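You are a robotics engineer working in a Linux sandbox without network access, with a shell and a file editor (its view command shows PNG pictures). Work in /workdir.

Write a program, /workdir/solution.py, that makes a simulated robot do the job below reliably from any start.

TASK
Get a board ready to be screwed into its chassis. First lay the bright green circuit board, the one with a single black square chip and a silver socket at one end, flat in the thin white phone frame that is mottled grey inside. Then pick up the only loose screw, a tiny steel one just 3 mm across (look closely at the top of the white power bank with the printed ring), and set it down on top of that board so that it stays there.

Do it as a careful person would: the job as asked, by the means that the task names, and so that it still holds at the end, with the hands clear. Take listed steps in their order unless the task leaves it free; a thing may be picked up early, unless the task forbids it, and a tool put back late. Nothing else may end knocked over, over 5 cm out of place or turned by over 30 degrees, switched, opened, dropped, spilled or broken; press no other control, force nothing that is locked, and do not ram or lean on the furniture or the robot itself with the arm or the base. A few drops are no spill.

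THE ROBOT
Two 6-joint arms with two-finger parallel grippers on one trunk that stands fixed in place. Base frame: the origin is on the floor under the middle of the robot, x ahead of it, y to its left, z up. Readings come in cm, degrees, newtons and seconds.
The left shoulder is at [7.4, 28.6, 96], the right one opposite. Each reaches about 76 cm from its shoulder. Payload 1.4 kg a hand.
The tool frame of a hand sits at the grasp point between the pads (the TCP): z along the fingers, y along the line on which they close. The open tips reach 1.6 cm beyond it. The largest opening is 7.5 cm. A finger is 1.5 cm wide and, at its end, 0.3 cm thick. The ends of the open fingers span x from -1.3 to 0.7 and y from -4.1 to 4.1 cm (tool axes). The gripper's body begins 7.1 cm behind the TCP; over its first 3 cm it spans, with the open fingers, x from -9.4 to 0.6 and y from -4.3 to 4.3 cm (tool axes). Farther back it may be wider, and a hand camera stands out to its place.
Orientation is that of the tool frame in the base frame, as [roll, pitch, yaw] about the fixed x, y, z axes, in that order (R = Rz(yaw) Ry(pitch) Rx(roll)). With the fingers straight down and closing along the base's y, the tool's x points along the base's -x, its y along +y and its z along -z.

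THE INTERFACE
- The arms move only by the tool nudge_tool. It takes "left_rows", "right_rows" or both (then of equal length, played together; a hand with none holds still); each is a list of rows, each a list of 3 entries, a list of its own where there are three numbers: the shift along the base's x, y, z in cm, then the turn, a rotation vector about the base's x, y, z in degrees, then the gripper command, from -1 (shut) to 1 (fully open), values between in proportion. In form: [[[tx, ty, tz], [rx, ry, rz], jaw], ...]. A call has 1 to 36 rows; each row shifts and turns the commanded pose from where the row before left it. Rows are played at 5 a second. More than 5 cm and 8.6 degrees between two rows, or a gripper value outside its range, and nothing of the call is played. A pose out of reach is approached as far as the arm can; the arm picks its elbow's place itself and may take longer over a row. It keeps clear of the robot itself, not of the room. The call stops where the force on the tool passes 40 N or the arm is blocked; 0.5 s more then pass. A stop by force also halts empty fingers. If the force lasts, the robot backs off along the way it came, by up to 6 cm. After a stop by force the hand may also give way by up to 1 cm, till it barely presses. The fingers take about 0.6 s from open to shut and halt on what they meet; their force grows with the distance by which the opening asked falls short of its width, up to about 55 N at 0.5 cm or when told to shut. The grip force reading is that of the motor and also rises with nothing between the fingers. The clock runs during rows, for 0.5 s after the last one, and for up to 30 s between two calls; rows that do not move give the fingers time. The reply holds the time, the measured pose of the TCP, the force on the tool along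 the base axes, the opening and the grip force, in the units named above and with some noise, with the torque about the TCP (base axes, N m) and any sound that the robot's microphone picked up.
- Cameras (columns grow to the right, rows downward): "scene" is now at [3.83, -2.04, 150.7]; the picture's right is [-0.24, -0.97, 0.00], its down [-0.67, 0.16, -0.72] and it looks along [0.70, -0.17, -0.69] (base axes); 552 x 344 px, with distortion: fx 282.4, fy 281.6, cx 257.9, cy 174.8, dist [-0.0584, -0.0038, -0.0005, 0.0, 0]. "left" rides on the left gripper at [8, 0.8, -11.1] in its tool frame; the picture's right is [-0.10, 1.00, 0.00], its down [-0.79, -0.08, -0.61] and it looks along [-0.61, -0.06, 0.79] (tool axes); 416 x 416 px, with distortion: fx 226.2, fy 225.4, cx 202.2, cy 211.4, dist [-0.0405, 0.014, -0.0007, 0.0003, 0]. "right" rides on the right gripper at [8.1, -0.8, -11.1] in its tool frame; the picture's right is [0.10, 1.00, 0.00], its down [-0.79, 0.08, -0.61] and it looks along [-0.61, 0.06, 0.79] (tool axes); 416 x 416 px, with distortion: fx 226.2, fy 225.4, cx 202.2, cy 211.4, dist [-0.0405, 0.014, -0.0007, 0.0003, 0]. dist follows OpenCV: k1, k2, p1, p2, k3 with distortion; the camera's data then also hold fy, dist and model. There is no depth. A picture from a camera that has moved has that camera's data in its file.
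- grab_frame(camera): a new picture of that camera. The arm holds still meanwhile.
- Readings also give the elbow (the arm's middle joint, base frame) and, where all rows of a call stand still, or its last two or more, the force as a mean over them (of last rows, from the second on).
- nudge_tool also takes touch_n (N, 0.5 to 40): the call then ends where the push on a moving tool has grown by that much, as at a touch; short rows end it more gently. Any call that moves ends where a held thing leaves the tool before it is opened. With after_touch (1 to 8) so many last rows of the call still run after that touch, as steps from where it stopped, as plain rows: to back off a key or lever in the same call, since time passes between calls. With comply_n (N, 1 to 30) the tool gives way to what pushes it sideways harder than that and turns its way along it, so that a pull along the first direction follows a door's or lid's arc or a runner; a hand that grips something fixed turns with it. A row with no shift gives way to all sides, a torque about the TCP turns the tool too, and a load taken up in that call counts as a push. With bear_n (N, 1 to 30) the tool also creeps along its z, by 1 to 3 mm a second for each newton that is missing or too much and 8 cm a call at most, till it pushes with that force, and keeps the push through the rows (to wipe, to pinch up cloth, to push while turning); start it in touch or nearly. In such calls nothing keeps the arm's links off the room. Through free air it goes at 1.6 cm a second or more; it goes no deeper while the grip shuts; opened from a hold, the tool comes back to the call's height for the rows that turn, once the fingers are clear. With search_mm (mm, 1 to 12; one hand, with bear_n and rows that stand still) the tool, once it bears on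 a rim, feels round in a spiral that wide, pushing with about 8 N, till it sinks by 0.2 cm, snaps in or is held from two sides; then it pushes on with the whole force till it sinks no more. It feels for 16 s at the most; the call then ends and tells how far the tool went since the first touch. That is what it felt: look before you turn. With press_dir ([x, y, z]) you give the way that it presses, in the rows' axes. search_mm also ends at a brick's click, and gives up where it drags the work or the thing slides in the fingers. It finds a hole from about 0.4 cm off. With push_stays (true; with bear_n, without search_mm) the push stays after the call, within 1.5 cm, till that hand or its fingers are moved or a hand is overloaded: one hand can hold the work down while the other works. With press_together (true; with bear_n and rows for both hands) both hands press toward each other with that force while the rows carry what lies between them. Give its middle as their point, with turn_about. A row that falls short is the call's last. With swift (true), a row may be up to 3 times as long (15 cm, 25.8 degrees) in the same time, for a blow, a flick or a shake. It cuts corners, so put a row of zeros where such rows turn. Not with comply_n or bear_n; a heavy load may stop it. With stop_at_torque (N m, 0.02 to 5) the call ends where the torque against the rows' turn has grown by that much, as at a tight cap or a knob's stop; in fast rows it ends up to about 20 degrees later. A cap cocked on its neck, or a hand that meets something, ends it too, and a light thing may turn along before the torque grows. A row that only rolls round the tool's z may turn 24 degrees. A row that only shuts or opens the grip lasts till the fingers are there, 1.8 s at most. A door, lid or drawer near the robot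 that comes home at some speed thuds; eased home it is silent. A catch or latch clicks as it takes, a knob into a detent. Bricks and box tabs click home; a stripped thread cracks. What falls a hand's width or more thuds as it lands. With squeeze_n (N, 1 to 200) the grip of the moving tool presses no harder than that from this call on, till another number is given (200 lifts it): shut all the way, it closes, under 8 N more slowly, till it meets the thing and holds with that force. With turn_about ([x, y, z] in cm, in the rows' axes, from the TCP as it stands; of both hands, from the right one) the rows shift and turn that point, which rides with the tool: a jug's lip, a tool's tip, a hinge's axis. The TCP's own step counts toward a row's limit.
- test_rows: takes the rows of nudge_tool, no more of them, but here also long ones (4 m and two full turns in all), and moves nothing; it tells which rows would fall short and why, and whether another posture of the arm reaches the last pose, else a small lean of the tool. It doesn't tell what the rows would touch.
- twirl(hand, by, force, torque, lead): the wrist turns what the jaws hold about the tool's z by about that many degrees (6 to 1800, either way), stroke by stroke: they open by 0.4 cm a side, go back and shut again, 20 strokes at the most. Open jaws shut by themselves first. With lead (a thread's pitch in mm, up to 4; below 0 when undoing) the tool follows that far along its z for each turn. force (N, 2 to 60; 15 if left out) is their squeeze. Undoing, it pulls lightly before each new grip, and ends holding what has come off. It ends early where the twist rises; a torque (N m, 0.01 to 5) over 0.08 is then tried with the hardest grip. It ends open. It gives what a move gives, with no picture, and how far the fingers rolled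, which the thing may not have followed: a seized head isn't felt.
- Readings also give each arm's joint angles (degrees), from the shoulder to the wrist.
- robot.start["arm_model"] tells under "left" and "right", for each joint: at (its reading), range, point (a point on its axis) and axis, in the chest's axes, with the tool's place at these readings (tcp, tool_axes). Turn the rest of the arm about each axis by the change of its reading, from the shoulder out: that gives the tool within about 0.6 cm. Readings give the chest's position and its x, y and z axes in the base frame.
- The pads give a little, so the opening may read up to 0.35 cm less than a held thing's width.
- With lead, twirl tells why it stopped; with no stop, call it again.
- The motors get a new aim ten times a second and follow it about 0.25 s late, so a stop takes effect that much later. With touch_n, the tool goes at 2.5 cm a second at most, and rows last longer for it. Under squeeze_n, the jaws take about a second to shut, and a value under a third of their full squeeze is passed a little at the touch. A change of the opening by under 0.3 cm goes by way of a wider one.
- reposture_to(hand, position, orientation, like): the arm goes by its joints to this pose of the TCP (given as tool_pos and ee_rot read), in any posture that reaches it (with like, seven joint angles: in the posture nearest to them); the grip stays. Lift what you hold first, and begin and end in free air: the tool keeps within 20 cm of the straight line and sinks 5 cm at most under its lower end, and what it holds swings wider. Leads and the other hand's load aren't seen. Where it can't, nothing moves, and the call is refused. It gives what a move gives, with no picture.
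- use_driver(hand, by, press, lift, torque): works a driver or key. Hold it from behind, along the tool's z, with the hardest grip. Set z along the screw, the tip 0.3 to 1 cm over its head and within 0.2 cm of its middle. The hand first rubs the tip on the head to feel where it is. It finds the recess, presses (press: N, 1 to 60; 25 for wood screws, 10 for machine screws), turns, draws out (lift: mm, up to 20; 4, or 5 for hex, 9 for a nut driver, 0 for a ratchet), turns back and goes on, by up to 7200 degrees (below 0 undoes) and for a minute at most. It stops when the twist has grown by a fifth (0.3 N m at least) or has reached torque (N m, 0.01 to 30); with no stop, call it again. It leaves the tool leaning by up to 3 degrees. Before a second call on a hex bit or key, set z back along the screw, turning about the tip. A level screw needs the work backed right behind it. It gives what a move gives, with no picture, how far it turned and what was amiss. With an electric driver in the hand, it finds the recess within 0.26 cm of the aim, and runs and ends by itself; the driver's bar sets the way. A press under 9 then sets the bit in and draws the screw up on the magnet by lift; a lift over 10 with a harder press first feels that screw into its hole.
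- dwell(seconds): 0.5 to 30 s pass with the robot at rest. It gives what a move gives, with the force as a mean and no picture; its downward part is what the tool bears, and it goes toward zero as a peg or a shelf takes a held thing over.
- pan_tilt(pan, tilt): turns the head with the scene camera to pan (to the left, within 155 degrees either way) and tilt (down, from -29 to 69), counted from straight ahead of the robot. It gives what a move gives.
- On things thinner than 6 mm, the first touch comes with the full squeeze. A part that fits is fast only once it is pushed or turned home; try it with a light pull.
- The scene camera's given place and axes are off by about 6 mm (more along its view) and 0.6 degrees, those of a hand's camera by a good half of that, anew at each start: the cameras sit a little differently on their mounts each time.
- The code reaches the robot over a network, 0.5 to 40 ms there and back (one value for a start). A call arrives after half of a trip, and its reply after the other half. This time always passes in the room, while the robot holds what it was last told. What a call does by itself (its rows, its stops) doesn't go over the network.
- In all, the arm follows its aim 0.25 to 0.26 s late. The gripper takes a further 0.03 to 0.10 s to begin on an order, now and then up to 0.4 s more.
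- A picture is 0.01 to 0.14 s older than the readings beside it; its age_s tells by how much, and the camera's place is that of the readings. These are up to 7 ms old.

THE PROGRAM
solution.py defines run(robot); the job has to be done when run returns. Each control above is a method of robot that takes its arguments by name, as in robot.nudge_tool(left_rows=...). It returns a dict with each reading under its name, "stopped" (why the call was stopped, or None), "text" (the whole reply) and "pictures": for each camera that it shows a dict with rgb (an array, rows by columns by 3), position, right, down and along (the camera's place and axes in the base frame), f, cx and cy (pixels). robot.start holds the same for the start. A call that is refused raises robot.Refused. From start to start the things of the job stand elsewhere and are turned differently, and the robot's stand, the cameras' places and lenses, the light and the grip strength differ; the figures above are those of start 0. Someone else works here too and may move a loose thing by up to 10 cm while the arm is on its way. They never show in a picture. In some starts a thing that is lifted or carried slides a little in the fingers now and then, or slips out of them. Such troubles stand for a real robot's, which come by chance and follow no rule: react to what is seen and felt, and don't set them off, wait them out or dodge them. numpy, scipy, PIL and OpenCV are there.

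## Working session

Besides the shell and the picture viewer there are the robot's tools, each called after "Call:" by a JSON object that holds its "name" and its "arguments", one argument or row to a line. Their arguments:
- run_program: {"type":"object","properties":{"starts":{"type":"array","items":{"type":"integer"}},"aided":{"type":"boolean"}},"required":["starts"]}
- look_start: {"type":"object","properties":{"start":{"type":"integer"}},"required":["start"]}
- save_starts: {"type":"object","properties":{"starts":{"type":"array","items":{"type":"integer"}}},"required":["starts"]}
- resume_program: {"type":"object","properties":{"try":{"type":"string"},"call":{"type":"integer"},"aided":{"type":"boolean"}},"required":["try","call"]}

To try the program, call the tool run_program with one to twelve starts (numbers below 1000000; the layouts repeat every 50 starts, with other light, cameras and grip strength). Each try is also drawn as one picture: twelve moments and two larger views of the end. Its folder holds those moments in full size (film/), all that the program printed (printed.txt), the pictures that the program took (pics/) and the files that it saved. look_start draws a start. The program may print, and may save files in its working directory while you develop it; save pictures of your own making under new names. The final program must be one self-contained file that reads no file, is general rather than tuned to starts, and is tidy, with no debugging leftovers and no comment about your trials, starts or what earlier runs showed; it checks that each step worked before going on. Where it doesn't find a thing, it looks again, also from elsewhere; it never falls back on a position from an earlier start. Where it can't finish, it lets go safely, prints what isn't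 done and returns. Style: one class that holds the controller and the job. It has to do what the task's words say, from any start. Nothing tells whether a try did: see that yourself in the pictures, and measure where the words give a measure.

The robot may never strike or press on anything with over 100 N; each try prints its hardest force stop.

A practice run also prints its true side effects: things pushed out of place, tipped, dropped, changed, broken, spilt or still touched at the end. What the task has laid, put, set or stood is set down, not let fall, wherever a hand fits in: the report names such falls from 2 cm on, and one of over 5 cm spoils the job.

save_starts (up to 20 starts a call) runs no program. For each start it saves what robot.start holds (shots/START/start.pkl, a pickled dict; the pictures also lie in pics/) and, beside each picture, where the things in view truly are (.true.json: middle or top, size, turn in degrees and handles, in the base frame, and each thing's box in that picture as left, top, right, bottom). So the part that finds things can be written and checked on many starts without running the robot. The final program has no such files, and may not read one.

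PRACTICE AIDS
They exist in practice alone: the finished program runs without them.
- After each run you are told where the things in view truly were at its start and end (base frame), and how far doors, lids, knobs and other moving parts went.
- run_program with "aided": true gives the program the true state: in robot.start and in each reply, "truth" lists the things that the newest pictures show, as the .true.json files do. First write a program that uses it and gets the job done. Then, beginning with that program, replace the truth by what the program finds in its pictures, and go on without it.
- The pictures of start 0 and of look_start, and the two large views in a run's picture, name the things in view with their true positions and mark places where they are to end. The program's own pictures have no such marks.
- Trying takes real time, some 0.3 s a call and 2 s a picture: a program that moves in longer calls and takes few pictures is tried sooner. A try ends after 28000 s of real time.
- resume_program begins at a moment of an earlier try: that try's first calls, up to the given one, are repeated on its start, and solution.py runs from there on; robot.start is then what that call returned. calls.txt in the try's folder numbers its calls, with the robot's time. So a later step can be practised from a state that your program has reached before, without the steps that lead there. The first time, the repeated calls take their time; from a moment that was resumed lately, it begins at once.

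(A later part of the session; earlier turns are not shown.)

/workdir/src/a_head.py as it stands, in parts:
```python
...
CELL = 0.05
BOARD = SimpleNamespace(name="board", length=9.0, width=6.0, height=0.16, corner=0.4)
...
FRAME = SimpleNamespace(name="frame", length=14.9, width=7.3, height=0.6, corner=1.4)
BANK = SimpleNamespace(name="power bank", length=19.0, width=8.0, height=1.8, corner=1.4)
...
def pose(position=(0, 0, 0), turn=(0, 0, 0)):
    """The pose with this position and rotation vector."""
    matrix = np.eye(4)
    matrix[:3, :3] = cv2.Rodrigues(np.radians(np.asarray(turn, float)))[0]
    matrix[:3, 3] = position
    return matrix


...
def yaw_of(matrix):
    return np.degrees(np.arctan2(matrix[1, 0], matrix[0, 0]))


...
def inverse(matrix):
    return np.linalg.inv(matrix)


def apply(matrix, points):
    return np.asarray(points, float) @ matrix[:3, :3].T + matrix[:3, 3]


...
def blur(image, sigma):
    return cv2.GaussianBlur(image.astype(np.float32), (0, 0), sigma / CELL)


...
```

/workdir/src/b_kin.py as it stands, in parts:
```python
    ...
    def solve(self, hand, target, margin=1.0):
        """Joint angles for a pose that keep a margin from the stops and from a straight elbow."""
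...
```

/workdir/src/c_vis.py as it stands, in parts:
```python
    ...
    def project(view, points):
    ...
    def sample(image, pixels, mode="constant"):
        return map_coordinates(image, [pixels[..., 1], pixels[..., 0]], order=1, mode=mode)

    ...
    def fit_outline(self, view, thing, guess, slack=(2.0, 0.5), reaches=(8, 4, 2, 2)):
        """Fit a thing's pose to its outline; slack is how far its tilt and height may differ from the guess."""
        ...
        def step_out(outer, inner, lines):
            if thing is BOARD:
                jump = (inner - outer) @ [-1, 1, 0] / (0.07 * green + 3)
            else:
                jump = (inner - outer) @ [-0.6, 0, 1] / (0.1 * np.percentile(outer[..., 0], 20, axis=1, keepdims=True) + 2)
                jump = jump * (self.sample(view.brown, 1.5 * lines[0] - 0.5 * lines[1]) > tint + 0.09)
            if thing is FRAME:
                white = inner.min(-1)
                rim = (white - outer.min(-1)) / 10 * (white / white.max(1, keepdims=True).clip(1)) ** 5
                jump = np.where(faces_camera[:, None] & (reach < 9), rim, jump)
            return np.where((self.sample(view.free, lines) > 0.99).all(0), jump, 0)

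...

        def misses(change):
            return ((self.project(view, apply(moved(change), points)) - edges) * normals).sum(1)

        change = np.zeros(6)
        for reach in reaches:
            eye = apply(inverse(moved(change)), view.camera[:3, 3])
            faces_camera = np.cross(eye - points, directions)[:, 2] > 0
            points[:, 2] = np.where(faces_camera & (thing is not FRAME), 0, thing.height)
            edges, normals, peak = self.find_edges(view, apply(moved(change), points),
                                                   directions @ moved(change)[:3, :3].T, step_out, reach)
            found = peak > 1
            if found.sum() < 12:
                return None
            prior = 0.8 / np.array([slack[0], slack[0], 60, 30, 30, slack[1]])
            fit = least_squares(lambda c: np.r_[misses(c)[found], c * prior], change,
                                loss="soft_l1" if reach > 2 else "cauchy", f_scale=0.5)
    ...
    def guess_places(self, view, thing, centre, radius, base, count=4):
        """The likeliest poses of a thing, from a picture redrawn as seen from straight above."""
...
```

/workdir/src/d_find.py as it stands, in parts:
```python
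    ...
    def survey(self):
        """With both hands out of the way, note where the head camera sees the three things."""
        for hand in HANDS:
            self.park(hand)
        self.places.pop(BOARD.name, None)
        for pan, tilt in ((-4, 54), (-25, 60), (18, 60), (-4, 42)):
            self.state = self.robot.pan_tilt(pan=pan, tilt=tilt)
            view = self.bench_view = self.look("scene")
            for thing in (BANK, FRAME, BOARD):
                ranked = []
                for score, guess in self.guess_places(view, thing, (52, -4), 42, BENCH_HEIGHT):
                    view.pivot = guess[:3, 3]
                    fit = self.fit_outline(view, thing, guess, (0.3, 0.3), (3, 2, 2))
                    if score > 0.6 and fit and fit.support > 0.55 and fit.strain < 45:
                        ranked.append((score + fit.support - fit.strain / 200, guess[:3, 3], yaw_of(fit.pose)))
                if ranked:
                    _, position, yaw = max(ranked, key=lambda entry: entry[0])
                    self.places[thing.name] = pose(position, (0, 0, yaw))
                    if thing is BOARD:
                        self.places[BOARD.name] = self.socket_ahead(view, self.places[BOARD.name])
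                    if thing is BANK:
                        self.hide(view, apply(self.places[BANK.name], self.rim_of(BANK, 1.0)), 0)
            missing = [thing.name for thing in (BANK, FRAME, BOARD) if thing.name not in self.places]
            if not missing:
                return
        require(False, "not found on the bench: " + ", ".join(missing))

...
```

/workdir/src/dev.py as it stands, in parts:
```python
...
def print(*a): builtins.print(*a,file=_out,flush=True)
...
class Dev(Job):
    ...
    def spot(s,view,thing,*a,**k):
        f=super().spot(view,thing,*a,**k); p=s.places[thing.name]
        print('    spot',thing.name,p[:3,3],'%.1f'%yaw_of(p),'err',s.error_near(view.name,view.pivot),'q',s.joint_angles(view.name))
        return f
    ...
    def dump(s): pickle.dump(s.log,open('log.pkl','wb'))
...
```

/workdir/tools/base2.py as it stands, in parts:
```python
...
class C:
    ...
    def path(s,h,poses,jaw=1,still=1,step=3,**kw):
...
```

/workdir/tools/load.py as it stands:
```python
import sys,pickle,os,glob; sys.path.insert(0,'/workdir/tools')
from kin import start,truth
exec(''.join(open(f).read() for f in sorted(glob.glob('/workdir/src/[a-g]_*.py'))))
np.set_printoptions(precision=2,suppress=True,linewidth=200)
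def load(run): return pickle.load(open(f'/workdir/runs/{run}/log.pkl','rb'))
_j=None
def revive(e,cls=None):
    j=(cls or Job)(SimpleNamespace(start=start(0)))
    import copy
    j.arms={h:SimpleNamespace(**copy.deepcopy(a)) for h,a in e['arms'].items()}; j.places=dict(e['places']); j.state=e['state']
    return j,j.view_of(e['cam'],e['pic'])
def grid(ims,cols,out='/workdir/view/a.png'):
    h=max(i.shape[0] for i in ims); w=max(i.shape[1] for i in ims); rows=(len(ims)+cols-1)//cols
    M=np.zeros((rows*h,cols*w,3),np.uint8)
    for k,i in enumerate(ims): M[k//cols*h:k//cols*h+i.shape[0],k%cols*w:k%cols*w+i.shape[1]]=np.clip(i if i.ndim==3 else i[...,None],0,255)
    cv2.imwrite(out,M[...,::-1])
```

View /workdir/view/a.png

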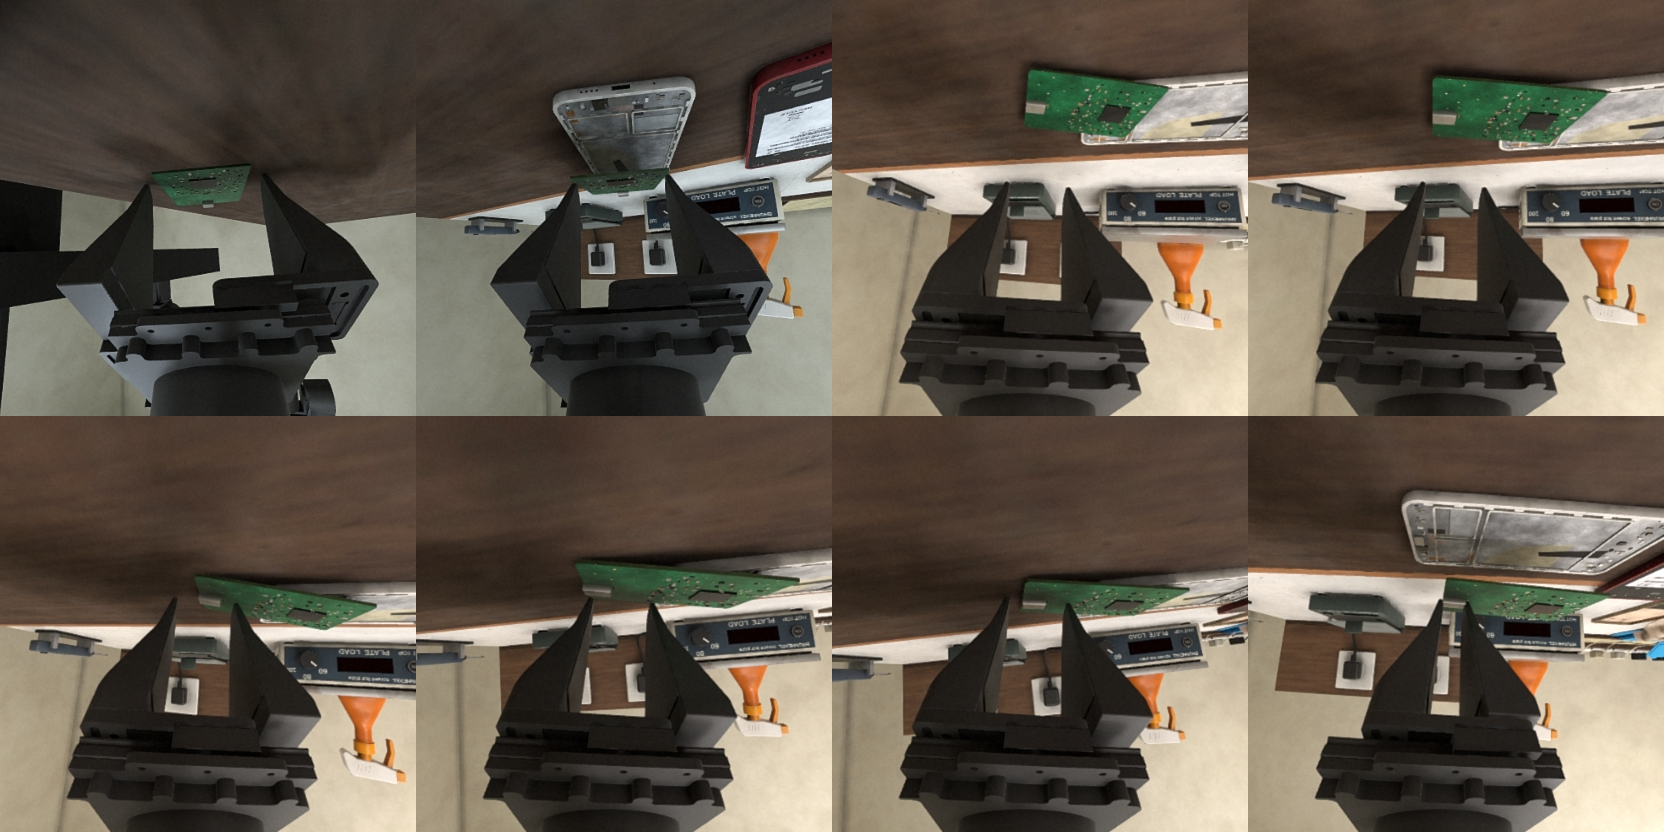

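```bash
cd /workdir && for s in 0 1 3 9 10 14 21; do grep -E "scene|survey" runs/023_start$s/out.txt | cut -c1-200; done; python3 - <<'E'
exec(open('/workdir/tools/load.py').read())
ims=[]
for s in (1,3):
  for e in load(f'023_start{s}'):
    if e['cam']!='scene': continue
    j,v=revive(e); ims.append(v.rgb)
    for score,g in j.guess_places(v,BANK,(52,-4),42,76):
        v.pivot=g[:3,3]; f=j.fit_outline(v,BANK,g,(.3,.3),(3,2,2)); print(s,'%.2f'%score,g[:3,3],yaw_of(g),f and ('%.2f %.0f'%(f.support,f.strain),f.sides))
grid(ims,2)
E
```

```text
  look#0 scene t=21 board[44.2, -21.7, 76.3]/-178.0/0
survey {'power bank': (array([53.35,  9.95, 76.  ]), 91), 'frame': (array([ 68.7 , -14.95,  76.  ]), 47), 'board': (array([ 44.7, -21.8,  76. ]), -178)}
  look#0 scene t=22 board[37.3, -7.1, 76.3]/-167.0/0
survey {'power bank': (array([43.2 , 20.45, 76.  ]), 92), 'frame': (array([54. ,  0.1, 76. ]), 144), 'board': (array([37.35, -6.75, 76.  ]), -168)}
  look#0 scene t=21 board[49.6, -23.9, 76.3]/64.0/0
survey {'power bank': (array([51.25, -4.4 , 76.  ]), 153), 'frame': (array([47.35, 17.6 , 76.  ]), 90), 'board': (array([ 48.2 , -24.25,  76.  ]), 64)}
  look#0 scene t=21 board[41.1, -3.6, 76.3]/-122.0/0
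survey {'power bank': (array([47.4, 20.1, 76. ]), 90), 'frame': (array([64.5,  0.1, 76. ]), 157), 'board': (array([40.5, -3.6, 76. ]), -123)}
  look#0 scene t=22 board[42.5, -17.8, 76.3]/171.0/0
  look#1 scene t=24 board[42.5, -17.8, 76.3]/171.0/0
survey {'frame': (array([70.8 , -7.95, 76.  ]), 72), 'board': (array([ 43.3 , -17.25,  76.  ]), 171), 'power bank': (array([54.4 , 16.25, 76.  ]), 92)}
  look#0 scene t=22 board[35.0, -4.8, 76.3]/-161.0/0
survey {'power bank': (array([42.15, 15.2 , 76.  ]), 92), 'frame': (array([47. , -2.7, 76. ]), 90), 'board': (array([33.85, -5.35, 76.  ]), -161)}
  look#0 scene t=21 board[36.4, -8.7, 76.3]/-123.0/0
  look#1 scene t=23 board[36.4, -8.7, 76.3]/-123.0/0
survey {'frame': (array([47.7, -7.6, 76. ]), 90), 'board': (array([35.95, -8.85, 76.  ]), -124), 'power bank': (array([42.85,  9.95, 76.  ]), 90)}
1 0.93 [43.2  20.45 76.  ] 90.0 ('1.00 34', array([24, 24, 24, 24]))
1 0.78 [54.75 -0.9  76.  ] 144.0 ('0.72 44', array([23,  0, 22, 24]))
1 0.66 [51.25  1.2  76.  ] 150.0 ('0.72 44', array([22, 24, 23,  0]))
1 0.63 [43.2  24.65 76.  ] 90.0 None
3 0.93 [46.7  14.85 76.  ] 90.0 ('1.00 46', array([24, 24, 24, 24]))
3 0.75 [55.1 -5.8 76. ] 156.0 None
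3 0.63 [46.7  19.05 76.  ] 90.0 None
3 0.61 [51.25 -4.4  76.  ] 156.0 ('0.70 41', array([21, 24, 22,  0]))
```

View /workdir/view/a.png

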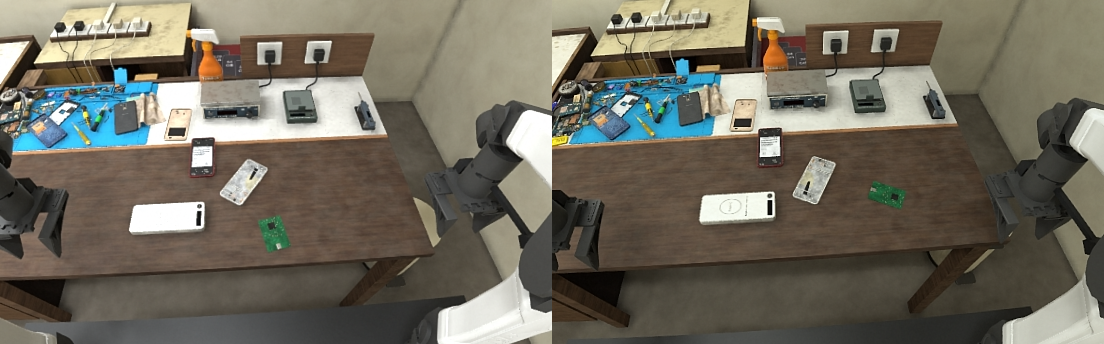

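```bash
cd /workdir && python3 - <<'E'
p='/workdir/src/c_vis.py'; s=open(p).read()
s=s.replace('''            if thing is FRAME:
                white''','''                white''').replace("faces_camera & (thing is not FRAME)","faces_camera & (thing is BOARD)")
open(p,'w').write(s)
E
sed -n '/def step_out/,/def moved/p' src/c_vis.py; cat > /tmp/s3.py <<'E'
exec(open('/workdir/tools/load.py').read())
seen=set()
for run in sorted(os.listdir('runs')):
  if run<'016' or not os.path.exists(f'runs/{run}/log.pkl') or run[4:] in seen: continue
  seen.add(run[4:])
  e=load(run)[0]; j,v=revive(e); out=[]
  for thing,n in ((BANK,'wireless power bank'),(FRAME,'white phone frame')):
    T=np.array(e['truth'][n]['centre'])
    for score,g in j.guess_places(v,thing,(52,-4),42,76):
        v.pivot=g[:3,3]; f=j.fit_outline(v,thing,g,(.3,.3),(3,2,2))
        if f and score>.55: out.append('%s%s %.2f/%.2f/%.0f'%('*' if np.linalg.norm((g[:3,3]-T)[:2])<2.5 else '',thing.name[0],score,f.support,f.strain))
  print(run,' | '.join(out))
ims=[]
for s in (0,1,10,21):
    L=[e for e in load(f'023_start{s}') if e['cam']!='scene']; errs=[]
    for k in (0,1,2,4,5,len(L)-2):
        e=L[k]; j,v=revive(e)
        try: j.spot(v,BANK)
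        except RuntimeError: print('nofit',s,k)
        errs.append(j.arms['left'].errors[-1][1][[0,1,3]])
        B=j.places['power bank']; B=B@pose(turn=(0,0,180*round((90-yaw_of(B))/180)))
        u,w=np.meshgrid(np.arange(-1.6,1.6,.0125),np.arange(-1.6,1.6,.0125))
        px=j.project(v,apply(B,np.stack([1.9+u,-w,1.8+0*u],-1))).astype(np.float32)
        ims.append(cv2.remap(v.rgb,px[...,0],px[...,1],cv2.INTER_CUBIC))
    print(s,*errs)
grid(ims,6)
E
python3 /tmp/s3.py
```

```text
        def step_out(outer, inner, lines):
            if thing is BOARD:
                jump = (inner - outer) @ [-1, 1, 0] / (0.07 * green + 3)
            else:
                jump = (inner - outer) @ [-0.6, 0, 1] / (0.1 * np.percentile(outer[..., 0], 20, axis=1, keepdims=True) + 2)
                jump = jump * (self.sample(view.brown, 1.5 * lines[0] - 0.5 * lines[1]) > tint + 0.09)
                white = inner.min(-1)
                rim = (white - outer.min(-1)) / 10 * (white / white.max(1, keepdims=True).clip(1)) ** 5
                jump = np.where(faces_camera[:, None] & (reach < 9), rim, jump)
            return np.where((self.sample(view.free, lines) > 0.99).all(0), jump, 0)

        def moved(change):
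016_start0 *p 0.87/1.00/4 | p 0.77/0.69/19 | p 0.56/0.72/17 | *f 0.93/1.00/3 | f 0.62/0.16/0 | f 0.62/0.25/0
016_start1 *p 0.93/1.00/0 | p 0.78/0.69/25 | p 0.66/0.69/25 | p 0.63/0.47/0 | *f 0.96/1.00/2 | f 0.60/0.39/41 | f 0.59/0.11/0 | f 0.57/0.99/33
016_start10 *p 0.83/1.00/4 | p 0.58/0.25/0 | *f 0.92/1.00/6 | f 0.61/0.23/0 | f 0.61/0.20/0
016_start7 *p 0.85/1.00/4 | p 0.78/0.67/19 | p 0.61/0.70/18 | p 0.59/0.25/0 | *f 0.92/1.00/3 | f 0.61/0.37/0 | f 0.60/0.17/0 | f 0.57/0.50/0
017_start13 p 0.80/0.68/12 | *p 0.78/1.00/2 | p 0.61/0.59/0 | p 0.60/0.25/0 | *f 0.88/1.00/8 | f 0.61/0.05/0 | f 0.56/0.05/0
017_start19 *p 0.91/1.00/6 | p 0.75/0.67/18 | p 0.61/0.34/0 | *f 0.95/1.00/2 | f 0.60/0.10/0 | f 0.58/0.75/16 | f 0.57/0.46/17
017_start24 *p 0.91/1.00/4 | p 0.57/0.35/0 | *f 0.96/1.00/4 | f 0.61/0.11/0 | f 0.59/0.12/0 | f 0.57/0.40/0
020_start2 *p 0.80/1.00/4 | p 0.79/0.69/22 | p 0.56/0.70/23 | *f 0.95/1.00/5 | f 0.59/0.49/3 | f 0.59/0.24/0 | f 0.59/0.36/0
021_start12 *p 0.83/1.00/2 | p 0.80/0.70/21 | p 0.55/0.60/17 | *f 0.93/1.00/8 | f 0.62/0.05/0 | f 0.62/0.15/0 | f 0.56/0.38/1
021_start34 *p 0.92/1.00/5 | p 0.71/0.69/26 | p 0.58/0.31/0 | *f 0.92/1.00/3 | f 0.62/0.75/17 | f 0.58/0.09/0 | f 0.57/0.75/17
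021_start8 *p 0.84/1.00/4 | *f 0.93/1.00/5 | f 0.62/0.42/43 | f 0.62/0.07/0 | f 0.55/0.41/6
022_start4 *p 0.85/1.00/6 | p 0.79/0.70/26 | p 0.60/0.68/40 | p 0.57/0.25/0 | *f 0.94/1.00/2 | f 0.60/0.40/0 | f 0.60/0.06/0 | f 0.60/0.27/0
022_start9 *p 0.91/1.00/6 | p 0.66/0.69/29 | p 0.60/0.70/29 | *f 0.87/1.00/0 | f 0.59/0.07/0 | f 0.58/0.01/0 | f 0.57/0.38/0
023_start14 *p 0.78/1.00/5 | p 0.75/0.60/18 | p 0.59/0.25/0 | p 0.58/0.69/18 | *f 0.88/0.93/9 | f 0.62/0.03/0 | f 0.57/0.36/8 | f 0.55/0.42/6
023_start21 *p 0.88/1.00/6 | p 0.72/0.69/28 | p 0.66/0.59/28 | *f 0.89/0.92/0 | f 0.61/0.75/15 | f 0.57/0.40/0 | f 0.56/0.16/0
023_start3 *p 0.93/1.00/6 | p 0.75/0.70/30 | p 0.61/0.69/30 | *f 0.96/1.00/0 | f 0.62/0.75/15 | f 0.59/0.02/0 | f 0.58/0.75/15
0 [ 1.   -0.06 -0.3 ] [ 0.63  2.87 -0.75] [ 0.51  2.68 -0.51] [ 1.21  2.92 -0.8 ] [ 0.72  2.34 -0.47] [ 1.13  3.22 -0.59]
1 [ 1.08  1.24 -0.39] [ 1.15  3.82 -1.04] [ 0.72  4.19 -1.03] [ 0.81  4.07 -0.77] [ 1.13  4.08 -0.6 ] [ 1.25  2.74 -1.27]
nofit 10 5
10 [ 4.28 -1.85 -0.05] [ 4.82  0.68 -0.4 ] [ 4.72  1.   -0.39] [ 4.22 -0.67 -0.38] [ 4.1  -0.53 -0.61] [ 5.21 -0.45 -0.39]
21 [-2.61 -7.6   0.81] [-2.44 -7.16  1.33] [-1.29 -5.24  1.66] [-1.71 -6.36  1.54] [-2.02 -5.01  1.2 ] [-2.06 -6.47  1.6 ]
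```

View /workdir/view/a.png

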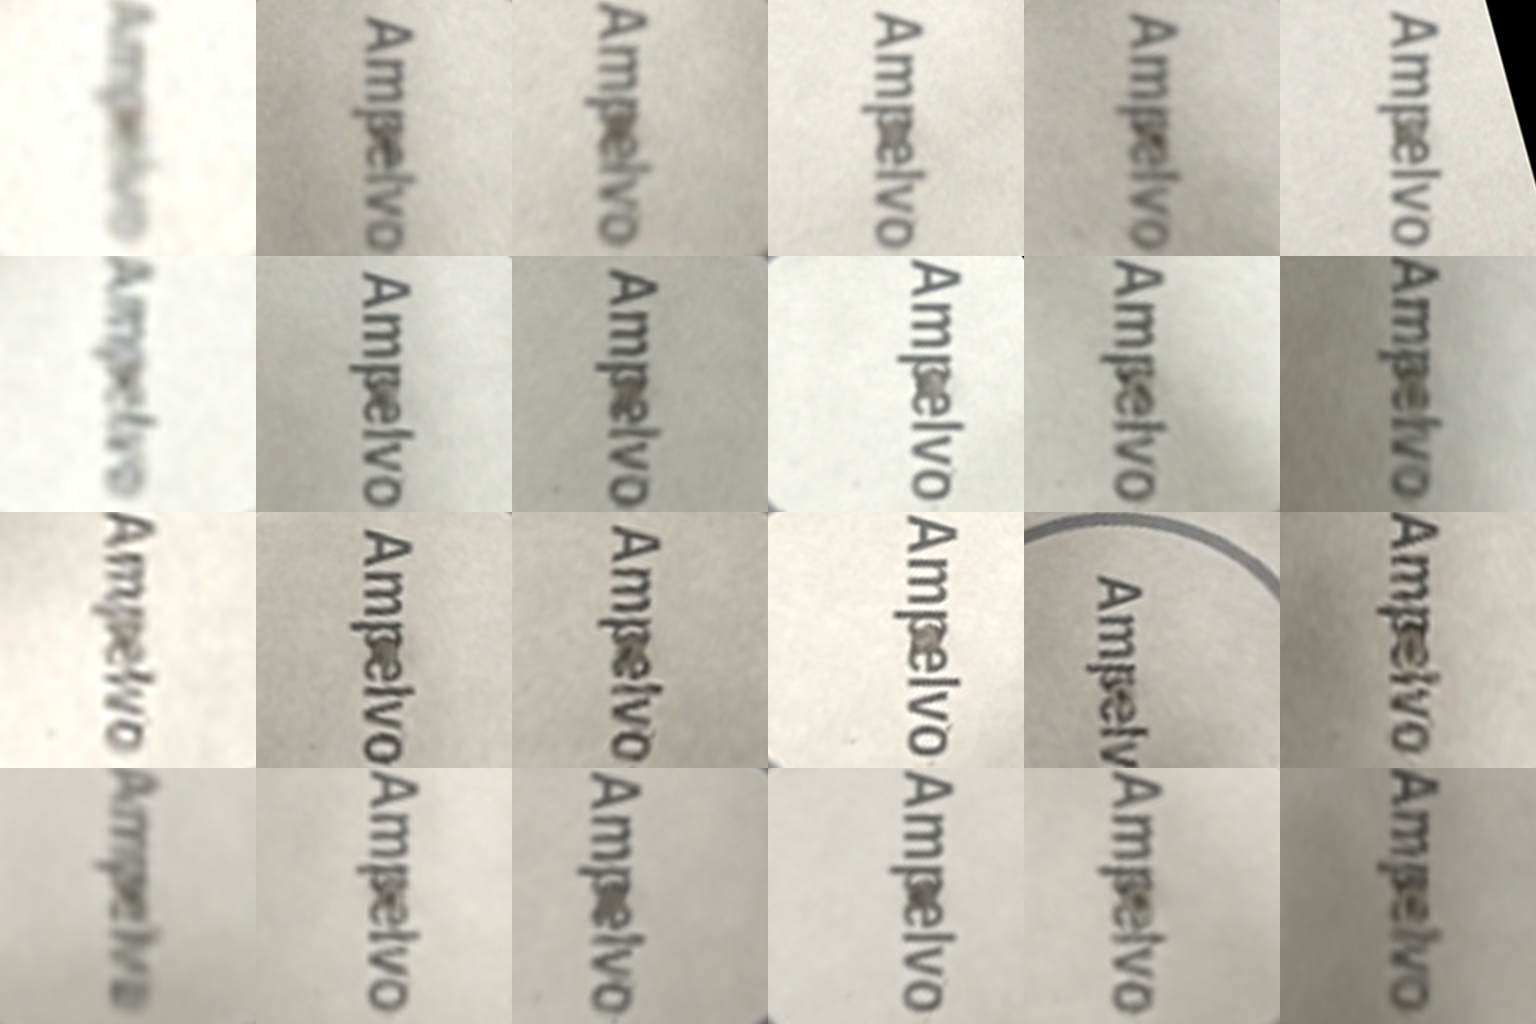

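```bash
cd /workdir && sed -i 's/fit.support > 0.55 and fit.strain < 45/fit.support > 0.78 and fit.strain < 15/' src/d_find.py && cat > /tmp/det.py <<'E'
exec(open('/workdir/tools/load.py').read())
class J(Job):
    def chart(self, view, place, thing, margin=0.5):
        u,w=np.meshgrid(np.arange(-thing.length/2+margin,thing.length/2-margin,CELL),np.arange(-thing.width/2+margin,thing.width/2-margin,CELL))
        points=np.stack([u,w,0*u+thing.height],-1)
        px=self.project(view,apply(place,points)).astype(np.float32)
        rgb=cv2.remap(view.rgb,px[...,0],px[...,1],cv2.INTER_CUBIC,borderMode=cv2.BORDER_REPLICATE)
        return SimpleNamespace(points=points,rgb=rgb,log=np.log(rgb.clip(0)+20),known=self.sample(view.free,px)>0.99,eye=apply(inverse(place),view.camera[:3,3]))
    @staticmethod
    def marks(im,known,fine,coarse):
        m=lambda s: blur(im*known,s)/(blur(known,s)+1e-6)
        return (m(fine)-m(coarse))*known
    def align(self,view,place,thing,ref):
        for sigma in (0.4,0.4,0.4,0.2,0.2,0.2,0.1,0.1,0.07,0.07):
            plan=self.chart(view,place,thing); known=plan.known&ref.known; points=plan.points
            a,b=(self.marks(c.log[...,1],known,sigma,3*sigma) for c in (plan,ref))
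            use=cv2.erode(known.astype(np.uint8),np.ones((5,5)))>0
            gy,gx=np.gradient((a+b)/2,CELL); ray=points-plan.eye
            g=np.stack([gx,gy,-(gx*ray[...,0]+gy*ray[...,1])/ray[...,2]],-1)[use]
            A=np.c_[np.cross(points[use],g),g,-b[use]]; r=(b-a)[use]
            w=1/(1+(r/(2*r.std()))**2)
            damp=np.diag([30,30,3,0,0,.3,0])*(g**2).sum()*1e-3
            d=np.linalg.solve(A.T@(A*w[:,None])+damp,A.T@(w*r))
            place=place@pose(d[3:6],np.degrees(d[:3]))
        return place,np.corrcoef(a[use],b[use])[0,1]
def charts(run,ks=None):
    L=[e for e in load(run) if e['cam']!='scene']; out=[]; ref=None
    for k in ks or range(len(L)):
        if k>=len(L): continue
        e=L[k]; j,v=revive(e,J)
        try: j.spot(v,BANK)
        except RuntimeError: continue
        B=j.places['power bank']; B=B@pose(turn=(0,0,180*round((90-yaw_of(B))/180))); cc=1
        if ref is not None: B,cc=j.align(v,B,BANK,ref)
        c=j.chart(v,B,BANK); c.cc=cc; c.k=k; ref=ref or c
        t=e['truth'].get('tiny loose screw'); c.S=None
        if t: d=np.array(t['centre'])-e['truth']['wireless power bank']['centre']; c.S=(d[1],-d[0])
        out.append(c)
    return out
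if __name__=='__main__':
  ims=[]; D={}
  for s in (0,1,9,10,14,21,34):
    C=D[s]=charts(f'023_start{s}',[1,2,3,4,5,6,7,8,0]); print(s,[(c.k,round(c.cc,2),c.S and np.round(c.S,1).tolist()) for c in C])
    C=[c for c in C if 1<=c.k<=3]
    n=sum(c.known for c in C)+1e-6
    warm=sum(J.marks(c.log[...,0]-c.log[...,2],c.known,.08,.4) for c in C)/n
    dark=sum(J.marks(c.log[...,1],c.known,.08,.4) for c in C)/n
    ims+=[C[0].rgb,128+warm*3000,128+dark*300]
  pickle.dump(D,open('/tmp/D.pkl','wb'))
  grid([cv2.resize(i,None,fx=1.4,fy=1.4) for i in ims],3)
E
time python3 /tmp/det.py
```

```text
0 [(1, 1, [1.9, -0.0]), (2, np.float64(0.94), [1.9, -0.0]), (3, np.float64(0.97), [1.9, -0.0]), (4, np.float64(0.81), [1.9, -0.0]), (5, np.float64(0.95), [1.9, -0.0]), (6, np.float64(0.75), [1.9, -0.0]), (7, np.float64(0.94), [1.9, -0.0]), (0, np.float64(0.94), None)]
1 [(1, 1, [1.9, -0.0]), (2, np.float64(0.95), [1.9, -0.0]), (4, np.float64(0.89), [1.9, -0.0]), (5, np.float64(0.98), [1.9, -0.0]), (6, np.float64(0.82), [1.9, -0.0]), (7, np.float64(0.94), [1.9, -0.0]), (8, np.float64(0.96), None), (0, np.float64(0.91), None)]
9 [(1, 1, [-3.3, -0.0]), (2, np.float64(0.91), [-3.3, -0.0]), (3, np.float64(0.99), [-3.3, -0.0]), (4, np.float64(0.91), [-3.3, -0.0]), (5, np.float64(0.98), [-3.3, -0.0]), (6, np.float64(0.86), [-3.3, -0.0]), (7, np.float64(0.96), [-3.3, -0.0]), (8, np.float64(0.98), None), (0, np.float64(0.95), None)]
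10 [(1, 1, [1.9, -0.0]), (2, np.float64(0.92), [1.9, -0.0]), (3, np.float64(0.97), [1.9, -0.0]), (4, np.float64(0.89), [1.9, -0.0]), (6, np.float64(0.89), [1.9, -0.0]), (7, np.float64(0.96), [1.9, -0.0]), (8, np.float64(0.96), None), (0, np.float64(0.95), None)]
14 [(1, 1, [1.9, -0.0]), (2, np.float64(0.95), [1.9, -0.0]), (4, np.float64(0.86), [1.9, -0.0]), (5, np.float64(0.98), [1.9, -0.0]), (6, np.float64(0.79), [1.9, -0.0]), (7, np.float64(0.97), [1.9, -0.0]), (8, np.float64(0.97), None), (0, np.float64(0.93), None)]
21 [(1, 1, [1.9, -0.0]), (2, np.float64(0.92), [1.9, -0.0]), (3, np.float64(0.98), [1.9, -0.0]), (4, np.float64(0.83), [1.9, -0.0]), (5, np.float64(0.97), [1.9, -0.0]), (6, np.float64(0.75), [1.9, -0.0]), (7, np.float64(0.97), [1.9, -0.0]), (8, np.float64(0.99), [1.9, -0.0]), (0, np.float64(0.95), None)]
34 [(1, 1, [1.9, -0.0]), (2, np.float64(0.97), [1.9, -0.0]), (3, np.float64(0.97), [1.9, -0.0]), (4, np.float64(0.87), [1.9, -0.0]), (5, np.float64(0.97), [1.9, -0.0]), (6, np.float64(0.81), [1.9, -0.0]), (7, np.float64(0.95), [1.9, -0.0]), (8, np.float64(0.97), [-4.7, -0.2]), (0, np.float64(0.94), None)]
real	0m28.320s
user	0m27.959s
sys	0m0.536s
```

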